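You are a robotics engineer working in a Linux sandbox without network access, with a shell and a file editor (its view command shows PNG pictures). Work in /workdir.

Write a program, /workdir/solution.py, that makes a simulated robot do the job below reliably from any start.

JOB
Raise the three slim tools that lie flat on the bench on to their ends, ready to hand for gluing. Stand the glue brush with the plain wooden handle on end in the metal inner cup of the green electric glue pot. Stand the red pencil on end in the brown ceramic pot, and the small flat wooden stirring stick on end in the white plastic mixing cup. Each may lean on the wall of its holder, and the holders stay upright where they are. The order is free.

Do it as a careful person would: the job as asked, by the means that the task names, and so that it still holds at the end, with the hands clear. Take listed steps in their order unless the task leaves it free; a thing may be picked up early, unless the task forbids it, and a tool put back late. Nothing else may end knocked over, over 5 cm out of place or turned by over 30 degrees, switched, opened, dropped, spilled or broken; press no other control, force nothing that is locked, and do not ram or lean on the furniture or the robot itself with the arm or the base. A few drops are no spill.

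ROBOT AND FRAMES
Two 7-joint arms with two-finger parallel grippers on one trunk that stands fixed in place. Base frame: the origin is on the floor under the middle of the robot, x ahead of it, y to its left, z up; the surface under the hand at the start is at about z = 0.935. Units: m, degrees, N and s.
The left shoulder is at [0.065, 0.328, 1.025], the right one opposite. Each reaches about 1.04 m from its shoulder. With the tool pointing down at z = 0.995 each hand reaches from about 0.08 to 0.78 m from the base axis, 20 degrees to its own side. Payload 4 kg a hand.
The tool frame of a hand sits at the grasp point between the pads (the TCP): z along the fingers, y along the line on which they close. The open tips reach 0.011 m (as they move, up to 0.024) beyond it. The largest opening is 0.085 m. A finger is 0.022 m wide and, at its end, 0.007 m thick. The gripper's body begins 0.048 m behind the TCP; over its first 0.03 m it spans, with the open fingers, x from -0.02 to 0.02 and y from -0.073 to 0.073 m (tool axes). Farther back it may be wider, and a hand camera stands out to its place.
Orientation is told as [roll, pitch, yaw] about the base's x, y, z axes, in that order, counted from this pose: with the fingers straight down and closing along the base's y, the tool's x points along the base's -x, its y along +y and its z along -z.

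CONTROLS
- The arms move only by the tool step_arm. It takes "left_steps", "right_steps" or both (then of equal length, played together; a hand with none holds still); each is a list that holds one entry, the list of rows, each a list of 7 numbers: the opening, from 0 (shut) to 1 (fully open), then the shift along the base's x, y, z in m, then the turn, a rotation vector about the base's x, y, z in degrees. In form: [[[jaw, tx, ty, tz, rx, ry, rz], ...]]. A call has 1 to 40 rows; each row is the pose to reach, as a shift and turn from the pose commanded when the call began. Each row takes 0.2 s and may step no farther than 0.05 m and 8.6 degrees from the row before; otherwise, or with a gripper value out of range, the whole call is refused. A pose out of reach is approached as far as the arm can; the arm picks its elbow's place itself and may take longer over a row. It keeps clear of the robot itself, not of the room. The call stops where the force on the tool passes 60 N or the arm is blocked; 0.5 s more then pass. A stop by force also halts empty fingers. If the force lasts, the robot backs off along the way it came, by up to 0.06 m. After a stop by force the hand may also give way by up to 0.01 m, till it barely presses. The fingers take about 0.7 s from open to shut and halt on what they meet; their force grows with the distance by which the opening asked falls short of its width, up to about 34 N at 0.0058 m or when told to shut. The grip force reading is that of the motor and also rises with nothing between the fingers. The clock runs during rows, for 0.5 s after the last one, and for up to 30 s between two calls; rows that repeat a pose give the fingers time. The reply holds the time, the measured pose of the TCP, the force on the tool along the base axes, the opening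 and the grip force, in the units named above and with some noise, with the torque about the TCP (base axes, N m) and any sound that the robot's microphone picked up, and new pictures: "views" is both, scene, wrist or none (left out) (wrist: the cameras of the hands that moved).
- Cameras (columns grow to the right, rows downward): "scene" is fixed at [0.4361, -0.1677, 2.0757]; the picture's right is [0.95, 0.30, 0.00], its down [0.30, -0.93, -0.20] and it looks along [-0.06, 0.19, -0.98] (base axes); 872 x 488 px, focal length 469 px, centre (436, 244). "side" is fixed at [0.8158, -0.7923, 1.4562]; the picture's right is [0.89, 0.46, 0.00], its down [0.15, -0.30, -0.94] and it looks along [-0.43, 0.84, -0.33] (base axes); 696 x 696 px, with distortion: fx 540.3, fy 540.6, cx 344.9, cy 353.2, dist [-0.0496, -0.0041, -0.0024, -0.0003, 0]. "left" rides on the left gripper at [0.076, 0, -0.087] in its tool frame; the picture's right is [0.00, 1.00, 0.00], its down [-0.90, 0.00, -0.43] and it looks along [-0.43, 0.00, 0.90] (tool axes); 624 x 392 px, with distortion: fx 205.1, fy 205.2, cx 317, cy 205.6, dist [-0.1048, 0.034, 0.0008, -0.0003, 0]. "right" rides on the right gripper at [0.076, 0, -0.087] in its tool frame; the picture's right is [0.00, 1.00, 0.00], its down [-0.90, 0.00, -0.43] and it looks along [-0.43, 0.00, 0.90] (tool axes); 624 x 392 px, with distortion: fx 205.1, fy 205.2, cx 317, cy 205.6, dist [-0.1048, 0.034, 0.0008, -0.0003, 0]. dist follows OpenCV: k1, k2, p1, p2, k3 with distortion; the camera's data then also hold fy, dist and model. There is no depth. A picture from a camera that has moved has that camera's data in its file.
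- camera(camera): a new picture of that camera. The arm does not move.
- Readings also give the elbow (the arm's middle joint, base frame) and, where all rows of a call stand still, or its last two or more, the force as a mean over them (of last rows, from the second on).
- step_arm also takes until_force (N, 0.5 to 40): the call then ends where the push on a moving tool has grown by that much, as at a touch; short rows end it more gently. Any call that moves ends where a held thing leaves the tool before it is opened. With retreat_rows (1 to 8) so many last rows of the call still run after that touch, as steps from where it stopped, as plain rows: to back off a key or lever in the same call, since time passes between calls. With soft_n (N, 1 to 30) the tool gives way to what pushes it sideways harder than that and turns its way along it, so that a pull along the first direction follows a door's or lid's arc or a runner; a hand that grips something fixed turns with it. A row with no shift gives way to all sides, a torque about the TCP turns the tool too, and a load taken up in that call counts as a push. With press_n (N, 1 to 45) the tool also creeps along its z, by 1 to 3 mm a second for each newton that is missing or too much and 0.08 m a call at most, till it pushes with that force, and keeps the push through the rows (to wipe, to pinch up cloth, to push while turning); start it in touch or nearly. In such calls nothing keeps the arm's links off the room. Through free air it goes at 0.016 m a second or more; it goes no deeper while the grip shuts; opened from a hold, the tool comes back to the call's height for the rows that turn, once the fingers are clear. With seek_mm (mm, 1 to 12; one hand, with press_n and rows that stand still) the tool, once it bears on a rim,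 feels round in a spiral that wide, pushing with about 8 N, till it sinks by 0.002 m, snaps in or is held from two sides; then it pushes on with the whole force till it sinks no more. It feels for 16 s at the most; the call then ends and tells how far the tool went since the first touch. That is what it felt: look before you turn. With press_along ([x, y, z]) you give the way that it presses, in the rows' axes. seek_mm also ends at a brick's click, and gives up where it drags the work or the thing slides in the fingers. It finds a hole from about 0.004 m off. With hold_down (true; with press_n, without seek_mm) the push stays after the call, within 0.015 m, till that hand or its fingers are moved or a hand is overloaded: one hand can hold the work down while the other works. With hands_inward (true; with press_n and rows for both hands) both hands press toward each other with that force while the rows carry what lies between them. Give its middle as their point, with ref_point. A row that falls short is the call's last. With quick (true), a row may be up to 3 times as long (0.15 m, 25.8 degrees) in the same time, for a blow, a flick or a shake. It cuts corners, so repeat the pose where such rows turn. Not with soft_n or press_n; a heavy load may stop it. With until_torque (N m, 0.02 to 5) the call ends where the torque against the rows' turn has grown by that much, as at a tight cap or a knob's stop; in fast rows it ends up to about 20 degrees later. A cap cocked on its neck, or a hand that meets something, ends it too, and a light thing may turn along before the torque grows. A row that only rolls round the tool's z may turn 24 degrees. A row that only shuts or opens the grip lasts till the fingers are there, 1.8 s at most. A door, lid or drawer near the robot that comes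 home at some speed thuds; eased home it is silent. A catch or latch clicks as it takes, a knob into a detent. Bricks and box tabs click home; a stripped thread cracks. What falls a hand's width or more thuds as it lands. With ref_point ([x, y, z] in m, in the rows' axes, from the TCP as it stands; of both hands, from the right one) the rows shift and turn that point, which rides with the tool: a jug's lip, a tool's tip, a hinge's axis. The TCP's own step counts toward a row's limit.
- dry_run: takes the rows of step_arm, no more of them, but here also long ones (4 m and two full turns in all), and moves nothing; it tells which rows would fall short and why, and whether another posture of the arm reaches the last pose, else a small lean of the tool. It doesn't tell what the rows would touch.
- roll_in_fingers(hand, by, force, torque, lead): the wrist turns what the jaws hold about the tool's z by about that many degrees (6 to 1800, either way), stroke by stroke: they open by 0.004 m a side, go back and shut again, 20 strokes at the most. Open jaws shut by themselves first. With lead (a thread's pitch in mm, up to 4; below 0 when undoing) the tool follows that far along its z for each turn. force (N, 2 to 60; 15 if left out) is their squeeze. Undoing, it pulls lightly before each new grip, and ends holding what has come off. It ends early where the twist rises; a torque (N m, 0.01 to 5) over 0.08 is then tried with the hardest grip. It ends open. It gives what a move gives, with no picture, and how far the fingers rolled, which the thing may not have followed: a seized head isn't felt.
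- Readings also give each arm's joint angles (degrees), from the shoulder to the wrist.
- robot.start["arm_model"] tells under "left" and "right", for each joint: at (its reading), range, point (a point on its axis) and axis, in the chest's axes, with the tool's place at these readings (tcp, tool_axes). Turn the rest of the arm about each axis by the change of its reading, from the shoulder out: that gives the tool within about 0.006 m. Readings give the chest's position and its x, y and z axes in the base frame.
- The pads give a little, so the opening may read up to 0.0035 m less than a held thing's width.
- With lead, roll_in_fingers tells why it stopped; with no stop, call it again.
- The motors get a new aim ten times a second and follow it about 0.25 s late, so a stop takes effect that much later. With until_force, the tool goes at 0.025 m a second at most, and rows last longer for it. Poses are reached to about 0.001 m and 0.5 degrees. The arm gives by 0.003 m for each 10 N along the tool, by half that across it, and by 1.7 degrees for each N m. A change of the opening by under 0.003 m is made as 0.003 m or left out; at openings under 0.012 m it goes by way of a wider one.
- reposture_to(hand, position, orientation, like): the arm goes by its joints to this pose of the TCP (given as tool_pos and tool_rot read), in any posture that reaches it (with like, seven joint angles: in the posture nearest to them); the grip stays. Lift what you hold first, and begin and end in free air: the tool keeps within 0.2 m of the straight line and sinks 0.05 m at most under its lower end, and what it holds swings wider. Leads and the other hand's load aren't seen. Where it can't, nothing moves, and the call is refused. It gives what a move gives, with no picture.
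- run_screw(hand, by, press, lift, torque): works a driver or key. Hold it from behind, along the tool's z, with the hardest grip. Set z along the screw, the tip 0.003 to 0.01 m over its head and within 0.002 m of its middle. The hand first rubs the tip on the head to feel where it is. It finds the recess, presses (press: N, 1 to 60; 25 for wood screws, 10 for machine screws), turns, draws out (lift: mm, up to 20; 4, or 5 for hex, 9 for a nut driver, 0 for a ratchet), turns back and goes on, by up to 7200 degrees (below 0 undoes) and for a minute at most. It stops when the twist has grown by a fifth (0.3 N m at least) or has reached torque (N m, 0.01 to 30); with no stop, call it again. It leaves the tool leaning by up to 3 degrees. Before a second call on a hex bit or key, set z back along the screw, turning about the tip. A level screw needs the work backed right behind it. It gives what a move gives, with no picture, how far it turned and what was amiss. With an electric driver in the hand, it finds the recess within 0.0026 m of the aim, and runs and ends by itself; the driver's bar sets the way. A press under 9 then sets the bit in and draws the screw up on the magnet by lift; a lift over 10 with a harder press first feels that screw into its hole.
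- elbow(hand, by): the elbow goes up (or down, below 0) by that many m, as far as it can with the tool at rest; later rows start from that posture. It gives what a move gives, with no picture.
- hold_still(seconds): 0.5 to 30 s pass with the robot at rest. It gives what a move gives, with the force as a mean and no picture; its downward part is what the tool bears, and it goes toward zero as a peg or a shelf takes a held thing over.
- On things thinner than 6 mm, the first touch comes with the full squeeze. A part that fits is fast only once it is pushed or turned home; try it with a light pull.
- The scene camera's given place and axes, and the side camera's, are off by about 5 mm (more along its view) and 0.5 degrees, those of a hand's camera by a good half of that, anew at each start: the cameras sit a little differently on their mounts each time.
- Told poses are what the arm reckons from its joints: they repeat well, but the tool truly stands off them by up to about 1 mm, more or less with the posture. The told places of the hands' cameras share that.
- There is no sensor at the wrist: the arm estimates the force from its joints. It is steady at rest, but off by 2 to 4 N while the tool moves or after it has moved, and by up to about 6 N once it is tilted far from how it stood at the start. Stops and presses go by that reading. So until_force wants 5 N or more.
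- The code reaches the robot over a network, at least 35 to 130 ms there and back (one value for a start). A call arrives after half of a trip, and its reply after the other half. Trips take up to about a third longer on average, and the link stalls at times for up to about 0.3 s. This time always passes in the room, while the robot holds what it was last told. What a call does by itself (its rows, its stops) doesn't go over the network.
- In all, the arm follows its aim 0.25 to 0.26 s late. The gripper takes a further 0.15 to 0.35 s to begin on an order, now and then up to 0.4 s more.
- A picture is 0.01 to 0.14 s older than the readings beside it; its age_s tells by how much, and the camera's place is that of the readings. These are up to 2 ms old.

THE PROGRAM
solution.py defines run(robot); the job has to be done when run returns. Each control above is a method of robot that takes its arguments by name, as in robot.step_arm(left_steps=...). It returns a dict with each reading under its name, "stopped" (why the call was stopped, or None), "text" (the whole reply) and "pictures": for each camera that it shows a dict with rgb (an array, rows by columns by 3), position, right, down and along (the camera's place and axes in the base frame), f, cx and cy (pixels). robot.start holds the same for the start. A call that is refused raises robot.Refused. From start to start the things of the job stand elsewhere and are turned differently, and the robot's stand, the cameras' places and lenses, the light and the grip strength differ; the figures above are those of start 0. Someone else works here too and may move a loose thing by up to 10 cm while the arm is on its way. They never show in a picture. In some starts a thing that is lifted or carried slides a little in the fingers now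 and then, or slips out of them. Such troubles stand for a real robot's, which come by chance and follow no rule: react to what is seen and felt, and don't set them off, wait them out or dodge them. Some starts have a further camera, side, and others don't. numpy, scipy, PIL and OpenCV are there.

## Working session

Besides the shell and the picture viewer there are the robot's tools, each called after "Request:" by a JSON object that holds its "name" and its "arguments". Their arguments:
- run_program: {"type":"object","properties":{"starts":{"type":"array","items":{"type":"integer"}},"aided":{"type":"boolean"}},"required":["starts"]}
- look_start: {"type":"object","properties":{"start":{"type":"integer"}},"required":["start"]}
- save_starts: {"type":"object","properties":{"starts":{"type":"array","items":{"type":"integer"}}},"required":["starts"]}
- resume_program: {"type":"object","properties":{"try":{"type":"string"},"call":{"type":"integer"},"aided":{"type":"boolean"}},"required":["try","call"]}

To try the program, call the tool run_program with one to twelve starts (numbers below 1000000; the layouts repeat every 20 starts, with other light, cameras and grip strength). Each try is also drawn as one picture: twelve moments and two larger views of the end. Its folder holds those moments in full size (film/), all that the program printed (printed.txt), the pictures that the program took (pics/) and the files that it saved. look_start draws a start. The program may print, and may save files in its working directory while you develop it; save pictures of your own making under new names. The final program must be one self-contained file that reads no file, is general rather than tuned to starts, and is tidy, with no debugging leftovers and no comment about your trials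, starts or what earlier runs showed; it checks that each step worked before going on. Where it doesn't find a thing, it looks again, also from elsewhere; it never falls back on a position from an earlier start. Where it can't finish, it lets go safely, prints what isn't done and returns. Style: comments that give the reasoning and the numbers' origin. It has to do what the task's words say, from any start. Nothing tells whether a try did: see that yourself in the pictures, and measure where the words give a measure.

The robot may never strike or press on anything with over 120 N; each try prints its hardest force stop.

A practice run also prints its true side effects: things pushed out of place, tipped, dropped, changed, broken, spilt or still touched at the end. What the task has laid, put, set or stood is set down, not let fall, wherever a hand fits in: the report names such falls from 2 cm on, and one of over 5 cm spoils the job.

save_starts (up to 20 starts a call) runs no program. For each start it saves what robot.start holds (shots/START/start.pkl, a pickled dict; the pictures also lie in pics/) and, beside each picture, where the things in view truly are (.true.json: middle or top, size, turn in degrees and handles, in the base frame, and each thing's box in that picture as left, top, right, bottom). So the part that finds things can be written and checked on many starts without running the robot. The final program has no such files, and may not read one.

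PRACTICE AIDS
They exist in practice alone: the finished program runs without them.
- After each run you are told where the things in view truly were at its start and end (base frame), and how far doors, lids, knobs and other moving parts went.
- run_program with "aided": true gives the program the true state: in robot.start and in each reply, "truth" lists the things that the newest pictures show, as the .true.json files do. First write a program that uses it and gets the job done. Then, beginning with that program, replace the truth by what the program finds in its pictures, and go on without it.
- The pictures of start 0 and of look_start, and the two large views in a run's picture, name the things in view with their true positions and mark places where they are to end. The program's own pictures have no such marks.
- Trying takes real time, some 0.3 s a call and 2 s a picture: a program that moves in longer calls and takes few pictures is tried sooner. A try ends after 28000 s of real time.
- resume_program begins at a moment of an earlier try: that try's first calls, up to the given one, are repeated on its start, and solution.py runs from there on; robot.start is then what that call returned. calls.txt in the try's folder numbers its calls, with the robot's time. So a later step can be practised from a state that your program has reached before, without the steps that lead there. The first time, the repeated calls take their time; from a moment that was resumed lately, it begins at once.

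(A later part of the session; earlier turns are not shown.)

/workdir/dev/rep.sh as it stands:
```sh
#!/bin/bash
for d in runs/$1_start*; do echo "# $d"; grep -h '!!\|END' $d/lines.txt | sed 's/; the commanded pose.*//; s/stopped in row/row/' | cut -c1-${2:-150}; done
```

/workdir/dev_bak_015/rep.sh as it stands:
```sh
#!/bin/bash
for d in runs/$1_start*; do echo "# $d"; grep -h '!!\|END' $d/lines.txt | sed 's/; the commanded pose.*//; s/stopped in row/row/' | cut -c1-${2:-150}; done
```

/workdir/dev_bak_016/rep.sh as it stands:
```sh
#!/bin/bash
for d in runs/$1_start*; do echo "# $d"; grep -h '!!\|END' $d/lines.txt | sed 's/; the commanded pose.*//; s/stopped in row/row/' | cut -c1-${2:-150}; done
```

Request:
{"name": "run_program", "arguments": {"starts": [44,45,46,47,48,49,50,51,52,53,54,55], "aided": true}}

```text
start 44: the program ran to its end; ended at 186 s after 93 calls; force stops 0; side effects: none; picture: runs/018_start44/film.png
truly, at the start (base frame, m): glue brush middle [0.35, 0.183, 0.943], turned -90.0 degrees; glue pot liner middle [0.775, 0.1, 1.056], turned -90.0 degrees; stirring stick middle [0.321, 0.075, 0.938], turned -68.0 degrees; mixing cup middle [0.466, -0.03, 0.978], turned -27.0 degrees; pencil middle [0.351, -0.245, 0.939], turned -134.0 degrees; brush jar middle [0.436, -0.134, 0.977], turned -87.0 degrees; kitchen scale tare button middle [0.584, 0.375, 0.954], slid to -0.0 (shut 0.0, open 0.002); white keytop middle [0.65, -0.35, 0.956], turned -90.0 degrees; white keytop middle [0.65, -0.385, 0.956], turned -90.0 degrees; white keytop middle [0.65, -0.42, 0.956], turned -90.0 degrees; white keytop middle [0.65, -0.455, 0.956], turned -90.0 degrees; white keytop middle [0.65, -0.49, 0.956], turned -90.0 degrees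; white keytop middle [0.65, -0.525, 0.956], turned -90.0 degrees; kitchen scale middle [0.67, 0.43, 0.944], turned -90.0 degrees; keytop rack middle [0.647, -0.49, 0.95], turned -90.0 degrees; key lead middle [0.682, -0.262, 0.944], turned -90.0 degrees
truly, at the end (base frame, m): glue brush middle [0.742, 0.129, 1.088], turned 47.0 degrees; glue pot liner middle [0.773, 0.101, 1.056], turned -91.0 degrees; stirring stick middle [0.466, 0.003, 1.019], turned -89.0 degrees; mixing cup middle [0.467, -0.029, 0.978], turned -26.0 degrees; pencil middle [0.426, -0.155, 1.023], turned -128.0 degrees; brush jar middle [0.436, -0.134, 0.977], turned -87.0 degrees; polishing rag middle [0.412, 0.695, 0.938], its own corners [[0.301, 0.782, 0.938], [0.328, 0.585, 0.941], [0.523, 0.611, 0.939], [0.499, 0.805, 0.938]], 100% lying open; kitchen scale tare button middle [0.584, 0.375, 0.954], slid to -0.0 (shut 0.0, open 0.002); white keytop middle [0.65, -0.455, 0.956], turned -90.0 degrees; white keytop middle [0.65, -0.49, 0.956], turned -90.0 degrees; white keytop middle [0.65, -0.42, 0.956], turned -90.0 degrees; white keytop middle [0.65, -0.525, 0.956], turned -90.0 degrees; white keytop middle [0.65, -0.385, 0.956], turned -90.0 degrees; white keytop middle [0.65, -0.56, 0.956], turned -90.0 degrees; white keytop middle [0.65, -0.35, 0.956], turned -90.0 degrees; sanding block middle [0.6, 0.63, 0.95], turned -10.0 degrees
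truly, parts that move: kitchen scale tare button slides from 0 (shut) to 2 (open) mm: -0 at the start, -0 to -0 on the way, -0 at the end; glue pot switch turns from -14 (shut) to 14 (open) degrees: -14 at the start, -14 to -14 on the way, -14 at the end; dial turns from 0 (shut) to 355 (open) degrees: 0 at the start, 0 to 0 on the way, 0 at the end; jacket thermometer needle turns from 0 (shut) to 270 (open) degrees: 0 at the start, 0 to 0 on the way, 0 at the end; liner thermometer needle turns from 0 (shut) to 270 (open) degrees: 0 at the start, 0 to 0 on the way, 0 at the end

start 45: the program ran to its end; ended at 208 s after 104 calls; force stops 0; side effects: none; picture: runs/018_start45/film.png
truly, at the start (base frame, m): glue brush middle [0.35, 0.233, 0.943], turned -90.0 degrees; glue pot liner middle [0.775, 0.15, 1.056], turned -90.0 degrees; stirring stick middle [0.344, -0.119, 0.938], turned 90.0 degrees; mixing cup middle [0.438, 0.138, 0.978], turned -134.0 degrees; pencil middle [0.413, -0.12, 0.939], turned -105.0 degrees; brush jar middle [0.442, -0.259, 0.977], turned -148.0 degrees; kitchen scale tare button middle [0.584, 0.425, 0.954], slid to -0.0 (shut 0.0, open 0.002); white keytop middle [0.65, -0.335, 0.956], turned -90.0 degrees; white keytop middle [0.65, -0.37, 0.956], turned -90.0 degrees; white keytop middle [0.65, -0.3, 0.956], turned -90.0 degrees; white keytop middle [0.65, -0.405, 0.956], turned -90.0 degrees; white keytop middle [0.65, -0.44, 0.956], turned -90.0 degrees; white keytop middle [0.65, -0.475, 0.956], turned -90.0 degrees; keytop rack middle [0.647, -0.44, 0.95], turned -90.0 degrees; white keytop middle [0.65, -0.51, 0.956], turned -90.0 degrees; white keytop middle [0.65, -0.545, 0.956], turned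 -90.0 degrees
truly, at the end (base frame, m): glue brush middle [0.743, 0.177, 1.088], turned -35.0 degrees; glue pot liner middle [0.775, 0.15, 1.056], turned -90.0 degrees; stirring stick middle [0.44, 0.107, 1.019], turned -89.0 degrees; mixing cup middle [0.438, 0.138, 0.978], turned -134.0 degrees; pencil middle [0.438, -0.281, 1.025], turned -107.0 degrees; brush jar middle [0.442, -0.259, 0.977], turned -148.0 degrees; kitchen scale tare button middle [0.584, 0.425, 0.954], slid to -0.0 (shut 0.0, open 0.002); polishing rag middle [0.412, 0.745, 0.938], its own corners [[0.301, 0.832, 0.938], [0.328, 0.635, 0.941], [0.523, 0.661, 0.939], [0.499, 0.855, 0.938]], 100% lying open; white keytop middle [0.65, -0.475, 0.956], turned -90.0 degrees; white keytop middle [0.65, -0.44, 0.956], turned -90.0 degrees; white keytop middle [0.65, -0.51, 0.956], turned -90.0 degrees; white keytop middle [0.65, -0.405, 0.956], turned -90.0 degrees; white keytop middle [0.65, -0.545, 0.956], turned -90.0 degrees; white keytop middle [0.65, -0.37, 0.956], turned -90.0 degrees; white keytop middle [0.65, -0.58, 0.956], turned -90.0 degrees; white keytop middle [0.65, -0.335, 0.956], turned -90.0 degrees
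truly, parts that move: kitchen scale tare button slides from 0 (shut) to 2 (open) mm: -0 at the start, -0 to -0 on the way, -0 at the end; dial turns from 0 (shut) to 355 (open) degrees: 0 at the start, 0 to 0 on the way, 0 at the end; glue pot switch turns from -14 (shut) to 14 (open) degrees: -14 at the start, -14 to -14 on the way, -14 at the end; liner thermometer needle turns from 0 (shut) to 270 (open) degrees: 0 at the start, 0 to 0 on the way, 0 at the end; jacket thermometer needle turns from 0 (shut) to 270 (open) degrees: 0 at the start, 0 to 0 on the way, 0 at the end

start 46: the program ran to its end; ended at 208 s after 101 calls; force stops 0; side effects: none; picture: runs/018_start46/film.png
truly, at the start (base frame, m): glue brush middle [0.35, 0.183, 0.943], turned -90.0 degrees; glue pot liner middle [0.775, 0.1, 1.056], turned -90.0 degrees; stirring stick middle [0.347, 0.067, 0.938], turned 80.0 degrees; mixing cup middle [0.466, 0.09, 0.978], turned 71.0 degrees; pencil middle [0.419, -0.364, 0.939], turned -20.0 degrees; brush jar middle [0.322, -0.28, 0.977], turned -92.0 degrees; kitchen scale tare button middle [0.584, 0.375, 0.954], slid to -0.0 (shut 0.0, open 0.002); white keytop middle [0.65, -0.35, 0.956], turned -90.0 degrees; white keytop middle [0.65, -0.385, 0.956], turned -90.0 degrees; white keytop middle [0.65, -0.42, 0.956], turned -90.0 degrees; white keytop middle [0.65, -0.455, 0.956], turned -90.0 degrees; white keytop middle [0.65, -0.49, 0.956], turned -90.0 degrees; white keytop middle [0.65, -0.525, 0.956], turned -90.0 degrees; kitchen scale middle [0.67, 0.43, 0.944], turned -90.0 degrees; keytop rack middle [0.647, -0.49, 0.95], turned -90.0 degrees; key lead middle [0.682, -0.262, 0.944], turned -90.0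 degrees
truly, at the end (base frame, m): glue brush middle [0.742, 0.126, 1.086], turned 24.0 degrees; glue pot liner middle [0.775, 0.1, 1.056], turned -90.0 degrees; stirring stick middle [0.437, 0.078, 1.019], turned 21.0 degrees; mixing cup middle [0.466, 0.09, 0.978], turned 72.0 degrees; pencil middle [0.321, -0.299, 1.014], turned 80.0 degrees; brush jar middle [0.322, -0.28, 0.977], turned -92.0 degrees; polishing rag middle [0.412, 0.695, 0.938], its own corners [[0.301, 0.782, 0.938], [0.328, 0.585, 0.941], [0.523, 0.611, 0.939], [0.499, 0.805, 0.938]], 100% lying open; kitchen scale tare button middle [0.584, 0.375, 0.954], slid to -0.0 (shut 0.0, open 0.002); white keytop middle [0.65, -0.455, 0.956], turned -90.0 degrees; white keytop middle [0.65, -0.49, 0.956], turned -90.0 degrees; white keytop middle [0.65, -0.42, 0.956], turned -90.0 degrees; white keytop middle [0.65, -0.525, 0.956], turned -90.0 degrees; white keytop middle [0.65, -0.385, 0.956], turned -90.0 degrees; white keytop middle [0.65, -0.56, 0.956], turned -90.0 degrees; white keytop middle [0.65, -0.35, 0.956], turned -90.0 degrees; sanding block middle [0.6, 0.63, 0.95], turned -10.0 degrees
truly, parts that move: kitchen scale tare button slides from 0 (shut) to 2 (open) mm: -0 at the start, -0 to -0 on the way, -0 at the end; dial turns from 0 (shut) to 355 (open) degrees: 0 at the start, 0 to 0 on the way, 0 at the end; glue pot switch turns from -14 (shut) to 14 (open) degrees: -14 at the start, -14 to -14 on the way, -14 at the end; liner thermometer needle turns from 0 (shut) to 270 (open) degrees: 0 at the start, 0 to 0 on the way, 0 at the end; jacket thermometer needle turns from 0 (shut) to 270 (open) degrees: 0 at the start, 0 to 0 on the way, 0 at the end

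start 47: the program ran to its end; ended at 268 s after 125 calls; force stops 0; side effects: none; picture: runs/018_start47/film.png
truly, at the start (base frame, m): glue brush middle [0.3, 0.183, 0.943], turned -90.0 degrees; glue pot liner middle [0.725, 0.1, 1.056], turned -90.0 degrees; stirring stick middle [0.346, -0.022, 0.938], turned -10.0 degrees; mixing cup middle [0.374, 0.088, 0.978], turned -9.0 degrees; pencil middle [0.365, -0.295, 0.939], turned -76.0 degrees; brush jar middle [0.406, -0.157, 0.977], turned 89.0 degrees; kitchen scale tare button middle [0.534, 0.375, 0.954], slid to -0.0 (shut 0.0, open 0.002); white keytop middle [0.6, -0.35, 0.956], turned -90.0 degrees; white keytop middle [0.6, -0.385, 0.956], turned -90.0 degrees; white keytop middle [0.6, -0.42, 0.956], turned -90.0 degrees; white keytop middle [0.6, -0.455, 0.956], turned -90.0 degrees; white keytop middle [0.6, -0.49, 0.956], turned -90.0 degrees; kitchen scale middle [0.62, 0.43, 0.944], turned -90.0 degrees; key lead middle [0.632, -0.262, 0.944], turned -90.0 degrees; white keytop middle [0.6, -0.525, 0.956], turned -90.0 degrees; keytop rack middle [0.597, -0.49, 0.95], turned -90.0 degrees
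truly, at the end (base frame, m): glue brush middle [0.692, 0.126, 1.088], turned 57.0 degrees; glue pot liner middle [0.725, 0.1, 1.056], turned -90.0 degrees; stirring stick middle [0.368, 0.062, 1.006], turned 82.0 degrees; mixing cup middle [0.372, 0.083, 0.978], turned -6.0 degrees; pencil middle [0.405, -0.175, 1.015], turned 82.0 degrees; brush jar middle [0.406, -0.157, 0.977], turned 89.0 degrees; kitchen scale tare button middle [0.534, 0.375, 0.954], slid to -0.0 (shut 0.0, open 0.002); polishing rag middle [0.362, 0.695, 0.938], its own corners [[0.251, 0.782, 0.938], [0.278, 0.585, 0.941], [0.473, 0.611, 0.939], [0.449, 0.805, 0.938]], 100% lying open; white keytop middle [0.6, -0.455, 0.956], turned -90.0 degrees; white keytop middle [0.6, -0.49, 0.956], turned -90.0 degrees; white keytop middle [0.6, -0.42, 0.956], turned -90.0 degrees; white keytop middle [0.6, -0.525, 0.956], turned -90.0 degrees; white keytop middle [0.6, -0.385, 0.956], turned -90.0 degrees; white keytop middle [0.6, -0.56, 0.956], turned -90.0 degrees; white keytop middle [0.6, -0.35, 0.956], turned -90.0 degrees; white keytop middle [0.6, -0.595, 0.956], turned -90.0 degrees
truly, parts that move: kitchen scale tare button slides from 0 (shut) to 2 (open) mm: -0 at the start, -0 to -0 on the way, -0 at the end; glue pot switch turns from -14 (shut) to 14 (open) degrees: -14 at the start, -14 to -14 on the way, -14 at the end; ink pad lid turns from 0 (shut) to 165 (open) degrees: -0 at the start, -0 to -0 on the way, -0 at the end; dial turns from 0 (shut) to 355 (open) degrees: 0 at the start, 0 to 0 on the way, 0 at the end; jacket thermometer needle turns from 0 (shut) to 270 (open) degrees: 0 at the start, 0 to 0 on the way, 0 at the end; liner thermometer needle turns from 0 (shut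) to 270 (open) degrees: 0 at the start, 0 to 0 on the way, 0 at the end

start 48: the program ran to its end; ended at 218 s after 111 calls; force stops 0; side effects: none; picture: runs/018_start48/film.png
truly, at the start (base frame, m): glue brush middle [0.25, 0.233, 0.943], turned -90.0 degrees; glue pot liner middle [0.675, 0.15, 1.056], turned -90.0 degrees; stirring stick middle [0.261, -0.032, 0.938], turned -35.0 degrees; mixing cup middle [0.368, 0.302, 0.978], turned 172.0 degrees; pencil middle [0.329, -0.383, 0.939], turned 7.0 degrees; brush jar middle [0.268, -0.295, 0.977], turned 95.0 degrees; kitchen scale tare button middle [0.484, 0.425, 0.954], slid to -0.0 (shut 0.0, open 0.002); white keytop middle [0.55, -0.335, 0.956], turned -90.0 degrees; white keytop middle [0.55, -0.37, 0.956], turned -90.0 degrees; white keytop middle [0.55, -0.3, 0.956], turned -90.0 degrees; white keytop middle [0.55, -0.405, 0.956], turned -90.0 degrees; white keytop middle [0.55, -0.44, 0.956], turned -90.0 degrees; white keytop middle [0.55, -0.475, 0.956], turned -90.0 degrees; keytop rack middle [0.547, -0.44, 0.95], turned -90.0 degrees; white keytop middle [0.55, -0.51, 0.956], turned -90.0 degrees; kitchen scale middle [0.57, 0.48, 0.944], turned -90.0 degrees
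truly, at the end (base frame, m): glue brush middle [0.634, 0.134, 1.087], turned 117.0 degrees; glue pot liner middle [0.672, 0.151, 1.056], turned -88.0 degrees; stirring stick middle [0.367, 0.333, 1.019], turned -92.0 degrees; mixing cup middle [0.368, 0.302, 0.978], turned 172.0 degrees; pencil middle [0.259, -0.316, 1.023], turned 75.0 degrees; brush jar middle [0.268, -0.295, 0.977], turned 95.0 degrees; kitchen scale tare button middle [0.484, 0.425, 0.954], slid to -0.0 (shut 0.0, open 0.002); white keytop middle [0.55, -0.475, 0.956], turned -90.0 degrees; white keytop middle [0.55, -0.44, 0.956], turned -90.0 degrees; white keytop middle [0.55, -0.51, 0.956], turned -90.0 degrees; white keytop middle [0.55, -0.405, 0.956], turned -90.0 degrees; white keytop middle [0.55, -0.545, 0.956], turned -90.0 degrees; white keytop middle [0.55, -0.37, 0.956], turned -90.0 degrees; white keytop middle [0.55, -0.58, 0.956], turned -90.0 degrees; white keytop middle [0.55, -0.335, 0.956], turned -90.0 degrees; keytop rack middle [0.547, -0.44, 0.95], turned -90.0 degrees
truly, parts that move: kitchen scale tare button slides from 0 (shut) to 2 (open) mm: -0 at the start, -0 to -0 on the way, -0 at the end; glue pot switch turns from -14 (shut) to 14 (open) degrees: -14 at the start, -14 to -14 on the way, -14 at the end; dial turns from 0 (shut) to 355 (open) degrees: 0 at the start, 0 to 0 on the way, 0 at the end; jacket thermometer needle turns from 0 (shut) to 270 (open) degrees: 0 at the start, 0 to 0 on the way, 0 at the end

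start 49: the program ran to its end; ended at 176 s after 89 calls; force stops 0; side effects: none; picture: runs/018_start49/film.png
truly, at the start (base frame, m): glue brush middle [0.35, 0.183, 0.943], turned -90.0 degrees; glue pot liner middle [0.775, 0.1, 1.056], turned -90.0 degrees; stirring stick middle [0.391, 0.224, 0.938], turned 172.0 degrees; mixing cup middle [0.456, 0.093, 0.978], turned -65.0 degrees; pencil middle [0.489, -0.308, 0.939], turned 82.0 degrees; brush jar middle [0.453, -0.097, 0.977], turned -60.0 degrees; kitchen scale tare button middle [0.584, 0.375, 0.954], slid to -0.0 (shut 0.0, open 0.002); white keytop middle [0.65, -0.35, 0.956], turned -90.0 degrees; white keytop middle [0.65, -0.385, 0.956], turned -90.0 degrees; white keytop middle [0.65, -0.42, 0.956], turned -90.0 degrees; white keytop middle [0.65, -0.455, 0.956], turned -90.0 degrees; white keytop middle [0.65, -0.49, 0.956], turned -90.0 degrees; white keytop middle [0.65, -0.525, 0.956], turned -90.0 degrees; kitchen scale middle [0.67, 0.43, 0.944], turned -90.0 degrees; keytop rack middle [0.647, -0.49, 0.95], turned -90.0 degrees; key lead middle [0.682, -0.262, 0.944], turned -90.0 degrees
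truly, at the end (base frame, m): glue brush middle [0.743, 0.128, 1.088], turned 48.0 degrees; glue pot liner middle [0.775, 0.1, 1.056], turned -90.0 degrees; stirring stick middle [0.444, 0.122, 1.018], turned 110.0 degrees; mixing cup middle [0.456, 0.093, 0.978], turned -65.0 degrees; pencil middle [0.431, -0.098, 1.025], turned 14.0 degrees; brush jar middle [0.453, -0.097, 0.977], turned -60.0 degrees; polishing rag middle [0.412, 0.695, 0.938], its own corners [[0.301, 0.782, 0.938], [0.328, 0.585, 0.941], [0.523, 0.611, 0.939], [0.499, 0.805, 0.938]], 100% lying open; kitchen scale tare button middle [0.584, 0.375, 0.954], slid to -0.0 (shut 0.0, open 0.002); white keytop middle [0.65, -0.455, 0.956], turned -90.0 degrees; white keytop middle [0.65, -0.49, 0.956], turned -90.0 degrees; white keytop middle [0.65, -0.42, 0.956], turned -90.0 degrees; white keytop middle [0.65, -0.525, 0.956], turned -90.0 degrees; white keytop middle [0.65, -0.385, 0.956], turned -90.0 degrees; white keytop middle [0.65, -0.56, 0.956], turned -90.0 degrees; white keytop middle [0.65, -0.35, 0.956], turned -90.0 degrees; sanding block middle [0.6, 0.63, 0.95], turned -10.0 degrees
truly, parts that move: kitchen scale tare button slides from 0 (shut) to 2 (open) mm: -0 at the start, -0 to -0 on the way, -0 at the end; glue pot switch turns from -14 (shut) to 14 (open) degrees: -14 at the start, -14 to -14 on the way, -14 at the end; jacket thermometer needle turns from 0 (shut) to 270 (open) degrees: 0 at the start, 0 to 0 on the way, 0 at the end; dial turns from 0 (shut) to 355 (open) degrees: 0 at the start, 0 to 0 on the way, 0 at the end

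start 50: the program ran to its end; ended at 188 s after 92 calls; force stops 0; side effects: none; picture: runs/018_start50/film.png
truly, at the start (base frame, m): glue brush middle [0.3, 0.233, 0.943], turned -90.0 degrees; glue pot liner middle [0.725, 0.15, 1.056], turned -90.0 degrees; stirring stick middle [0.296, 0.071, 0.938], turned 49.0 degrees; mixing cup middle [0.414, 0.141, 0.978], turned -102.0 degrees; pencil middle [0.346, -0.062, 0.939], turned -13.0 degrees; brush jar middle [0.402, -0.216, 0.977], turned 176.0 degrees; kitchen scale tare button middle [0.534, 0.425, 0.954], slid to -0.0 (shut 0.0, open 0.002); white keytop middle [0.6, -0.335, 0.956], turned -90.0 degrees; white keytop middle [0.6, -0.37, 0.956], turned -90.0 degrees; white keytop middle [0.6, -0.3, 0.956], turned -90.0 degrees; white keytop middle [0.6, -0.405, 0.956], turned -90.0 degrees; white keytop middle [0.6, -0.44, 0.956], turned -90.0 degrees; white keytop middle [0.6, -0.475, 0.956], turned -90.0 degrees; keytop rack middle [0.597, -0.44, 0.95], turned -90.0 degrees; white keytop middle [0.6, -0.51, 0.956], turned -90.0 degrees; white keytop middle [0.6, -0.545, 0.956], turned -90.0 degrees
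truly, at the end (base frame, m): glue brush middle [0.693, 0.177, 1.088], turned 53.0 degrees; glue pot liner middle [0.725, 0.15, 1.056], turned -90.0 degrees; stirring stick middle [0.41, 0.108, 1.018], turned 76.0 degrees; mixing cup middle [0.414, 0.139, 0.978], turned -104.0 degrees; pencil middle [0.397, -0.234, 1.015], turned 64.0 degrees; brush jar middle [0.402, -0.216, 0.977], turned 176.0 degrees; kitchen scale tare button middle [0.534, 0.425, 0.954], slid to -0.0 (shut 0.0, open 0.002); white keytop middle [0.6, -0.475, 0.956], turned -90.0 degrees; white keytop middle [0.6, -0.44, 0.956], turned -90.0 degrees; white keytop middle [0.6, -0.51, 0.956], turned -90.0 degrees; white keytop middle [0.6, -0.405, 0.956], turned -90.0 degrees; white keytop middle [0.6, -0.545, 0.956], turned -90.0 degrees; white keytop middle [0.6, -0.37, 0.956], turned -90.0 degrees; polishing rag middle [0.362, 0.745, 0.938], its own corners [[0.251, 0.832, 0.938], [0.278, 0.635, 0.941], [0.473, 0.661, 0.939], [0.449, 0.855, 0.938]], 100% lying open; white keytop middle [0.6, -0.58, 0.956], turned -90.0 degrees; white keytop middle [0.6, -0.335, 0.956], turned -90.0 degrees
truly, parts that move: kitchen scale tare button slides from 0 (shut) to 2 (open) mm: -0 at the start, -0 to -0 on the way, -0 at the end; glue pot switch turns from -14 (shut) to 14 (open) degrees: -14 at the start, -14 to -14 on the way, -14 at the end; ink pad lid turns from 0 (shut) to 165 (open) degrees: -0 at the start, -0 to -0 on the way, -0 at the end; dial turns from 0 (shut) to 355 (open) degrees: 0 at the start, 0 to 0 on the way, 0 at the end; liner thermometer needle turns from 0 (shut) to 270 (open) degrees: 0 at the start, 0 to 0 on the way, 0 at the end; jacket thermometer needle turns from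 0 (shut) to 270 (open) degrees: 0 at the start, 0 to 0 on the way, 0 at the end

start 51: the program ran to its end; ended at 178 s after 87 calls; force stops 0; side effects: none; picture: runs/018_start51/film.png
truly, at the start (base frame, m): glue brush middle [0.3, 0.233, 0.943], turned -90.0 degrees; glue pot liner middle [0.725, 0.15, 1.056], turned -90.0 degrees; stirring stick middle [0.262, 0.007, 0.938], turned -102.0 degrees; mixing cup middle [0.412, 0.129, 0.978], turned 14.0 degrees; pencil middle [0.317, -0.26, 0.939], turned 130.0 degrees; brush jar middle [0.414, 0.026, 0.977], turned 122.0 degrees; kitchen scale tare button middle [0.534, 0.425, 0.954], slid to -0.0 (shut 0.0, open 0.002); white keytop middle [0.6, -0.335, 0.956], turned -90.0 degrees; white keytop middle [0.6, -0.37, 0.956], turned -90.0 degrees; white keytop middle [0.6, -0.3, 0.956], turned -90.0 degrees; white keytop middle [0.6, -0.405, 0.956], turned -90.0 degrees; white keytop middle [0.6, -0.44, 0.956], turned -90.0 degrees; white keytop middle [0.6, -0.475, 0.956], turned -90.0 degrees; keytop rack middle [0.597, -0.44, 0.95], turned -90.0 degrees; white keytop middle [0.6, -0.51, 0.956], turned -90.0 degrees; white keytop middle [0.6, -0.545, 0.956], turned -90.0 degrees
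truly, at the end (base frame, m): glue brush middle [0.692, 0.177, 1.088], turned 45.0 degrees; glue pot liner middle [0.725, 0.15, 1.056], turned -90.0 degrees; stirring stick middle [0.407, 0.161, 1.018], turned -79.0 degrees; mixing cup middle [0.412, 0.13, 0.978], turned 13.0 degrees; pencil middle [0.415, 0.003, 1.025], turned -90.0 degrees; brush jar middle [0.414, 0.026, 0.977], turned 122.0 degrees; kitchen scale tare button middle [0.534, 0.425, 0.954], slid to -0.0 (shut 0.0, open 0.002); white keytop middle [0.6, -0.475, 0.956], turned -90.0 degrees; white keytop middle [0.6, -0.44, 0.956], turned -90.0 degrees; white keytop middle [0.6, -0.51, 0.956], turned -90.0 degrees; white keytop middle [0.6, -0.405, 0.956], turned -90.0 degrees; white keytop middle [0.6, -0.545, 0.956], turned -90.0 degrees; white keytop middle [0.6, -0.37, 0.956], turned -90.0 degrees; polishing rag middle [0.362, 0.745, 0.938], its own corners [[0.251, 0.832, 0.938], [0.278, 0.635, 0.941], [0.473, 0.661, 0.939], [0.449, 0.855, 0.938]], 100% lying open; white keytop middle [0.6, -0.58, 0.956], turned -90.0 degrees; white keytop middle [0.6, -0.335, 0.956], turned -90.0 degrees
truly, parts that move: kitchen scale tare button slides from 0 (shut) to 2 (open) mm: -0 at the start, -0 to -0 on the way, -0 at the end; dial turns from 0 (shut) to 355 (open) degrees: 0 at the start, 0 to 0 on the way, 0 at the end; glue pot switch turns from -14 (shut) to 14 (open) degrees: -14 at the start, -14 to -14 on the way, -14 at the end; liner thermometer needle turns from 0 (shut) to 270 (open) degrees: 0 at the start, 0 to 0 on the way, 0 at the end; jacket thermometer needle turns from 0 (shut) to 270 (open) degrees: 0 at the start, 0 to 0 on the way, 0 at the end

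start 52: the program ran to its end; ended at 241 s after 118 calls; force stops 0; side effects: none; picture: runs/018_start52/film.png
truly, at the start (base frame, m): glue brush middle [0.35, 0.233, 0.943], turned -90.0 degrees; glue pot liner middle [0.775, 0.15, 1.056], turned -90.0 degrees; stirring stick middle [0.341, -0.009, 0.938], turned -43.0 degrees; mixing cup middle [0.4, 0.127, 0.978], turned -137.0 degrees; pencil middle [0.392, -0.404, 0.939], turned 24.0 degrees; brush jar middle [0.501, -0.313, 0.977], turned 153.0 degrees; kitchen scale tare button middle [0.584, 0.425, 0.954], slid to -0.0 (shut 0.0, open 0.002); white keytop middle [0.65, -0.335, 0.956], turned -90.0 degrees; white keytop middle [0.65, -0.37, 0.956], turned -90.0 degrees; white keytop middle [0.65, -0.3, 0.956], turned -90.0 degrees; white keytop middle [0.65, -0.405, 0.956], turned -90.0 degrees; white keytop middle [0.65, -0.44, 0.956], turned -90.0 degrees; white keytop middle [0.65, -0.475, 0.956], turned -90.0 degrees; keytop rack middle [0.647, -0.44, 0.95], turned -90.0 degrees; white keytop middle [0.65, -0.51, 0.956], turned -90.0 degrees; white keytop middle [0.65, -0.545, 0.956], turned -90.0 degrees
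truly, at the end (base frame, m): glue brush middle [0.741, 0.173, 1.089], turned -4.0 degrees; glue pot liner middle [0.775, 0.15, 1.056], turned -90.0 degrees; stirring stick middle [0.407, 0.107, 1.006], turned 108.0 degrees; mixing cup middle [0.4, 0.127, 0.978], turned -137.0 degrees; pencil middle [0.491, -0.328, 1.015], turned 63.0 degrees; brush jar middle [0.501, -0.313, 0.977], turned 153.0 degrees; kitchen scale tare button middle [0.584, 0.425, 0.954], slid to -0.0 (shut 0.0, open 0.002); polishing rag middle [0.412, 0.745, 0.938], its own corners [[0.301, 0.832, 0.938], [0.328, 0.635, 0.941], [0.523, 0.661, 0.939], [0.499, 0.855, 0.938]], 100% lying open; white keytop middle [0.65, -0.475, 0.956], turned -90.0 degrees; white keytop middle [0.65, -0.44, 0.956], turned -90.0 degrees; white keytop middle [0.65, -0.51, 0.956], turned -90.0 degrees; white keytop middle [0.65, -0.405, 0.956], turned -90.0 degrees; white keytop middle [0.65, -0.545, 0.956], turned -90.0 degrees; white keytop middle [0.65, -0.37, 0.956], turned -90.0 degrees; white keytop middle [0.65, -0.58, 0.956], turned -90.0 degrees; white keytop middle [0.65, -0.335, 0.956], turned -90.0 degrees
truly, parts that move: kitchen scale tare button slides from 0 (shut) to 2 (open) mm: -0 at the start, -0 to -0 on the way, -0 at the end; dial turns from 0 (shut) to 355 (open) degrees: 0 at the start, 0 to 0 on the way, 0 at the end; glue pot switch turns from -14 (shut) to 14 (open) degrees: -14 at the start, -14 to -14 on the way, -14 at the end; liner thermometer needle turns from 0 (shut) to 270 (open) degrees: 0 at the start, 0 to 0 on the way, 0 at the end; jacket thermometer needle turns from 0 (shut) to 270 (open) degrees: 0 at the start, 0 to 0 on the way, 0 at the end

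start 53: the program ran to its end; ended at 264 s after 117 calls; force stops 0; side effects: none; picture: runs/018_start53/film.png
truly, at the start (base frame, m): glue brush middle [0.3, 0.233, 0.943], turned -90.0 degrees; glue pot liner middle [0.725, 0.15, 1.056], turned -90.0 degrees; stirring stick middle [0.308, -0.01, 0.938], turned -101.0 degrees; mixing cup middle [0.41, 0.032, 0.978], turned 0.0 degrees; pencil middle [0.299, -0.219, 0.939], turned -171.0 degrees; brush jar middle [0.435, -0.174, 0.977], turned 170.0 degrees; kitchen scale tare button middle [0.534, 0.425, 0.954], slid to -0.0 (shut 0.0, open 0.002); white keytop middle [0.6, -0.335, 0.956], turned -90.0 degrees; white keytop middle [0.6, -0.37, 0.956], turned -90.0 degrees; white keytop middle [0.6, -0.3, 0.956], turned -90.0 degrees; white keytop middle [0.6, -0.405, 0.956], turned -90.0 degrees; white keytop middle [0.6, -0.44, 0.956], turned -90.0 degrees; white keytop middle [0.6, -0.475, 0.956], turned -90.0 degrees; keytop rack middle [0.597, -0.44, 0.95], turned -90.0 degrees; white keytop middle [0.6, -0.51, 0.956], turned -90.0 degrees; white keytop middle [0.6, -0.545, 0.956], turned -90.0 degrees
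truly, at the end (base frame, m): glue brush middle [0.684, 0.164, 1.086], turned 43.0 degrees; glue pot liner middle [0.723, 0.15, 1.056], turned -91.0 degrees; stirring stick middle [0.403, 0.002, 1.019], turned -101.0 degrees; mixing cup middle [0.41, 0.032, 0.978], turned 0.0 degrees; pencil middle [0.427, -0.196, 1.024], turned -114.0 degrees; brush jar middle [0.435, -0.174, 0.977], turned 170.0 degrees; kitchen scale tare button middle [0.534, 0.425, 0.954], slid to -0.0 (shut 0.0, open 0.002); white keytop middle [0.6, -0.475, 0.956], turned -90.0 degrees; white keytop middle [0.6, -0.44, 0.956], turned -90.0 degrees; white keytop middle [0.6, -0.51, 0.956], turned -90.0 degrees; white keytop middle [0.6, -0.405, 0.956], turned -90.0 degrees; white keytop middle [0.6, -0.545, 0.956], turned -90.0 degrees; white keytop middle [0.6, -0.37, 0.956], turned -90.0 degrees; polishing rag middle [0.362, 0.745, 0.938], its own corners [[0.251, 0.832, 0.938], [0.278, 0.635, 0.941], [0.473, 0.661, 0.939], [0.449, 0.855, 0.938]], 100% lying open; white keytop middle [0.6, -0.58, 0.956], turned -90.0 degrees; white keytop middle [0.6, -0.335, 0.956], turned -90.0 degrees
truly, parts that move: kitchen scale tare button slides from 0 (shut) to 2 (open) mm: -0 at the start, -0 to -0 on the way, -0 at the end; glue pot switch turns from -14 (shut) to 14 (open) degrees: -14 at the start, -14 to -14 on the way, -14 at the end; ink pad lid turns from 0 (shut) to 165 (open) degrees: -0 at the start, -0 to -0 on the way, -0 at the end; dial turns from 0 (shut) to 355 (open) degrees: 0 at the start, 0 to 0 on the way, 0 at the end; jacket thermometer needle turns from 0 (shut) to 270 (open) degrees: 0 at the start, 0 to 0 on the way, 0 at the end

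start 54: the program ran to its end; ended at 190 s after 94 calls; force stops 0; side effects: none; picture: runs/018_start54/film.png
truly, at the start (base frame, m): glue brush middle [0.3, 0.233, 0.943], turned -90.0 degrees; glue pot liner middle [0.725, 0.15, 1.056], turned -90.0 degrees; stirring stick middle [0.359, 0.078, 0.938], turned 88.0 degrees; mixing cup middle [0.426, 0.001, 0.978], turned -3.0 degrees; pencil middle [0.36, -0.254, 0.939], turned -173.0 degrees; brush jar middle [0.32, -0.178, 0.977], turned -105.0 degrees; kitchen scale tare button middle [0.534, 0.425, 0.954], slid to -0.0 (shut 0.0, open 0.002); white keytop middle [0.6, -0.335, 0.956], turned -90.0 degrees; white keytop middle [0.6, -0.37, 0.956], turned -90.0 degrees; white keytop middle [0.6, -0.3, 0.956], turned -90.0 degrees; white keytop middle [0.6, -0.405, 0.956], turned -90.0 degrees; white keytop middle [0.6, -0.44, 0.956], turned -90.0 degrees; white keytop middle [0.6, -0.475, 0.956], turned -90.0 degrees; keytop rack middle [0.597, -0.44, 0.95], turned -90.0 degrees; white keytop middle [0.6, -0.51, 0.956], turned -90.0 degrees; white keytop middle [0.6, -0.545, 0.956], turned -90.0 degrees
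truly, at the end (base frame, m): glue brush middle [0.685, 0.137, 1.088], turned 118.0 degrees; glue pot liner middle [0.725, 0.15, 1.056], turned -90.0 degrees; stirring stick middle [0.416, 0.031, 1.019], turned 107.0 degrees; mixing cup middle [0.426, 0.001, 0.978], turned -3.0 degrees; pencil middle [0.324, -0.201, 1.024], turned -93.0 degrees; brush jar middle [0.32, -0.178, 0.977], turned -105.0 degrees; kitchen scale tare button middle [0.534, 0.425, 0.954], slid to -0.0 (shut 0.0, open 0.002); white keytop middle [0.6, -0.475, 0.956], turned -90.0 degrees; white keytop middle [0.6, -0.44, 0.956], turned -90.0 degrees; white keytop middle [0.6, -0.51, 0.956], turned -90.0 degrees; white keytop middle [0.6, -0.405, 0.956], turned -90.0 degrees; white keytop middle [0.6, -0.545, 0.956], turned -90.0 degrees; white keytop middle [0.6, -0.37, 0.956], turned -90.0 degrees; polishing rag middle [0.362, 0.745, 0.938], its own corners [[0.251, 0.832, 0.938], [0.278, 0.635, 0.941], [0.473, 0.661, 0.939], [0.449, 0.855, 0.938]], 100% lying open; white keytop middle [0.6, -0.58, 0.956], turned -90.0 degrees; white keytop middle [0.6, -0.335, 0.956], turned -90.0 degrees
truly, parts that move: kitchen scale tare button slides from 0 (shut) to 2 (open) mm: -0 at the start, -0 to -0 on the way, -0 at the end; glue pot switch turns from -14 (shut) to 14 (open) degrees: -14 at the start, -14 to -14 on the way, -14 at the end; ink pad lid turns from 0 (shut) to 165 (open) degrees: -0 at the start, -0 to -0 on the way, -0 at the end; dial turns from 0 (shut) to 355 (open) degrees: 0 at the start, 0 to 0 on the way, 0 at the end; liner thermometer needle turns from 0 (shut) to 270 (open) degrees: 0 at the start, 0 to 0 on the way, 0 at the end; jacket thermometer needle turns from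 0 (shut) to 270 (open) degrees: 0 at the start, 0 to 0 on the way, 0 at the end

start 55: the program ran to its end; ended at 342 s after 167 calls; force stops 0; side effects: none; picture: runs/018_start55/film.png
truly, at the start (base frame, m): glue brush middle [0.3, 0.233, 0.943], turned -90.0 degrees; glue pot liner middle [0.725, 0.15, 1.056], turned -90.0 degrees; stirring stick middle [0.388, 0.014, 0.938], turned -159.0 degrees; mixing cup middle [0.387, 0.12, 0.978], turned -35.0 degrees; pencil middle [0.262, -0.06, 0.939], turned 81.0 degrees; brush jar middle [0.392, -0.214, 0.977], turned 163.0 degrees; kitchen scale tare button middle [0.534, 0.425, 0.954], slid to -0.0 (shut 0.0, open 0.002); white keytop middle [0.6, -0.335, 0.956], turned -90.0 degrees; white keytop middle [0.6, -0.37, 0.956], turned -90.0 degrees; white keytop middle [0.6, -0.3, 0.956], turned -90.0 degrees; white keytop middle [0.6, -0.405, 0.956], turned -90.0 degrees; white keytop middle [0.6, -0.44, 0.956], turned -90.0 degrees; white keytop middle [0.6, -0.475, 0.956], turned -90.0 degrees; keytop rack middle [0.597, -0.44, 0.95], turned -90.0 degrees; white keytop middle [0.6, -0.51, 0.956], turned -90.0 degrees; white keytop middle [0.6, -0.545, 0.956], turned -90.0 degrees
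truly, at the end (base frame, m): glue brush middle [0.689, 0.13, 1.086], turned 109.0 degrees; glue pot liner middle [0.725, 0.15, 1.056], turned -90.0 degrees; stirring stick middle [0.392, 0.089, 1.018], turned -78.0 degrees; mixing cup middle [0.387, 0.12, 0.978], turned -35.0 degrees; pencil middle [0.391, -0.237, 1.023], turned -89.0 degrees; brush jar middle [0.392, -0.214, 0.977], turned 163.0 degrees; kitchen scale tare button middle [0.534, 0.425, 0.954], slid to -0.0 (shut 0.0, open 0.002); white keytop middle [0.6, -0.475, 0.956], turned -90.0 degrees; white keytop middle [0.6, -0.44, 0.956], turned -90.0 degrees; white keytop middle [0.6, -0.51, 0.956], turned -90.0 degrees; white keytop middle [0.6, -0.405, 0.956], turned -90.0 degrees; white keytop middle [0.6, -0.545, 0.956], turned -90.0 degrees; white keytop middle [0.6, -0.37, 0.956], turned -90.0 degrees; polishing rag middle [0.362, 0.745, 0.938], its own corners [[0.251, 0.832, 0.938], [0.278, 0.635, 0.941], [0.473, 0.661, 0.939], [0.449, 0.855, 0.938]], 100% lying open; white keytop middle [0.6, -0.58, 0.956], turned -90.0 degrees; white keytop middle [0.6, -0.335, 0.956], turned -90.0 degrees
truly, parts that move: kitchen scale tare button slides from 0 (shut) to 2 (open) mm: -0 at the start, -0 to -0 on the way, -0 at the end; glue pot switch turns from -14 (shut) to 14 (open) degrees: -14 at the start, -14 to -14 on the way, -14 at the end; ink pad lid turns from 0 (shut) to 165 (open) degrees: -0 at the start, -0 to -0 on the way, -0 at the end; dial turns from 0 (shut) to 355 (open) degrees: 0 at the start, 0 to 0 on the way, 0 at the end; jacket thermometer needle turns from 0 (shut) to 270 (open) degrees: 0 at the start, 0 to 0 on the way, 0 at the end; liner thermometer needle turns from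 0 (shut) to 270 (open) degrees: 0 at the start, 0 to 0 on the way, 0 at the end
```

```bash
cd /workdir; bash dev/rep.sh 018 170
```

```text
# runs/018_start44
 166.6 !!STOP stand row 25 (right hand): the force on the tool changed by as much as was asked
 185.4 END cpu 22 [('glue brush', 10), ('stirring stick', 99), ('pencil', 100)]
# runs/018_start45
  46.4 !!TOOL SHIFT glue brush [0.35, 0.233, 0.943] [0.413, 0.193, 0.943] -90.0 -132.0
 191.1 !!STOP stand row 25 (right hand): the force on the tool changed by as much as was asked
 204.9 END cpu 22 [('glue brush', 9), ('stirring stick', 99), ('pencil', 98)]
# runs/018_start46
  43.0 !!TOOL SHIFT glue brush [0.35, 0.183, 0.943] [0.415, 0.177, 0.943] -90.0 -90.0
 207.6 END cpu 21 [('glue brush', 17), ('stirring stick', 98), ('pencil', 119)]
# runs/018_start47
  56.3 !!TOOL SHIFT glue brush [0.301, 0.184, 0.943] [0.309, 0.186, 0.943] -91.0 -91.0
  56.3 !!STOP fetch/lift row 6 (left hand): the held thing left the tool
  56.3 !!PRINT Setback with the glue brush: the left hand didn't arrive (row 6 (left hand): the held thing left the tool
 109.2    gauge 15 stand slant 30 (from 30) foot moved 20 bias -15 err [19.  0. 12.] !!GAUGE !!SAG
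 111.7    gauge 16 stand/bring slant 30 (from 30) foot moved 20 bias -15 err [19. -1. 11.] !!GAUGE 
 114.0    gauge 18 stand slant 30 (from 30) foot moved 20 bias -15 err [19. -0. 11.] !!GAUGE 
 120.0 !!HOLDER SHIFT mixing cup [0.374, 0.088, 0.978] [0.372, 0.084, 0.978] 1
 264.9 END cpu 31 [('glue brush', 10), ('stirring stick', 125), ('pencil', 118)]
# runs/018_start48
 101.4 !!STOP stand/bring row 24 (left hand): the held thing left the tool
 101.4 !!PRINT Setback with the stirring stick: the left hand didn't arrive (row 24 (left hand): the held thing left the tool
 214.5 END cpu 26 [('glue brush', 12), ('stirring stick', 99), ('pencil', 103)]
# runs/018_start49
 172.6 END cpu 23 [('glue brush', 12), ('stirring stick', 99), ('pencil', 94)]
# runs/018_start50
 108.0    gauge 19 fetch/lift slant 30 (from 30) foot moved 12 bias -8 err [13.  0.  8.] !!GAUGE !!SAG
 115.5    gauge 20 stand/bring slant 30 (from 30) foot moved 12 bias -8 err [14.  0.  8.] !!GAUGE 
 117.7    gauge 22 stand slant 30 (from 30) foot moved 12 bias -8 err [14.  0.  8.] !!GAUGE 
 184.8 END cpu 21 [('glue brush', 10), ('stirring stick', 102), ('pencil', 117)]
# runs/018_start51
 177.4 END cpu 21 [('glue brush', 10), ('stirring stick', 99), ('pencil', 98)]
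# runs/018_start52
  43.6 !!TOOL SHIFT glue brush [0.35, 0.233, 0.943] [0.429, 0.219, 0.943] -90.0 -90.0
 115.1 !!TOOL SHIFT stirring stick [0.341, -0.009, 0.938] [0.365, -0.034, 0.938] -43.0 -43.0
 115.1 !!STOP fetch/lift row 10 (right hand): the held thing left the tool
 115.1 !!PRINT Setback with the stirring stick: the right hand didn't arrive (row 10 (right hand): the held thing left the tool
 241.1 END cpu 33 [('glue brush', 8), ('stirring stick', 125), ('pencil', 116)]
# runs/018_start53
  46.5 !!TOOL SHIFT glue brush [0.3, 0.232, 0.943] [0.364, 0.201, 0.943] -89.0 -89.0
  46.5 !!STOP fetch/lift row 10 (left hand): the held thing left the tool
  46.5 !!PRINT Setback with the glue brush: the left hand didn't arrive (row 10 (left hand): the held thing left the tool
  91.4    gauge 11 fetch/lift slant 38 (from 30) foot moved 17 bias 2 err [ 0.  0. -2.]  !!SAG
 177.4 !!STOP stand row 25 (right hand): the force on the tool changed by as much as was asked
 260.6 END cpu 30 [('glue brush', 17), ('stirring stick', 98), ('pencil', 98)]
# runs/018_start54
 172.7 !!STOP stand row 25 (right hand): the force on the tool changed by as much as was asked
 186.3 END cpu 17 [('glue brush', 12), ('stirring stick', 98), ('pencil', 101)]
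# runs/018_start55
  47.0 !!STOP stand/bring row 4 (left hand): the held thing left the tool
  47.0 !!PRINT Setback with the glue brush: the left hand didn't arrive (row 4 (left hand): the held thing left the tool
 166.4 !!STOP stand row 25 (right hand): the force on the tool changed by as much as was asked
 195.3 !!PRINT Setback with the glue brush: no hand can reach it.
 216.7 !!PRINT Setback with the glue brush: no hand can reach it.
 233.3 !!PRINT Setback with the glue brush: no hand can reach it.
 267.7 !!TOOL SHIFT glue brush [0.378, 0.197, 0.943] [0.355, 0.214, 0.943] -98.0 -99.0
 267.7 !!STOP fetch/lift row 7 (left hand): the held thing left the tool
 267.7 !!PRINT Setback with the glue brush: the left hand didn't arrive (row 7 (left hand): the held thing left the tool
 339.2 END cpu 48 [('glue brush', 16), ('stirring stick', 100), ('pencil', 104)]
```

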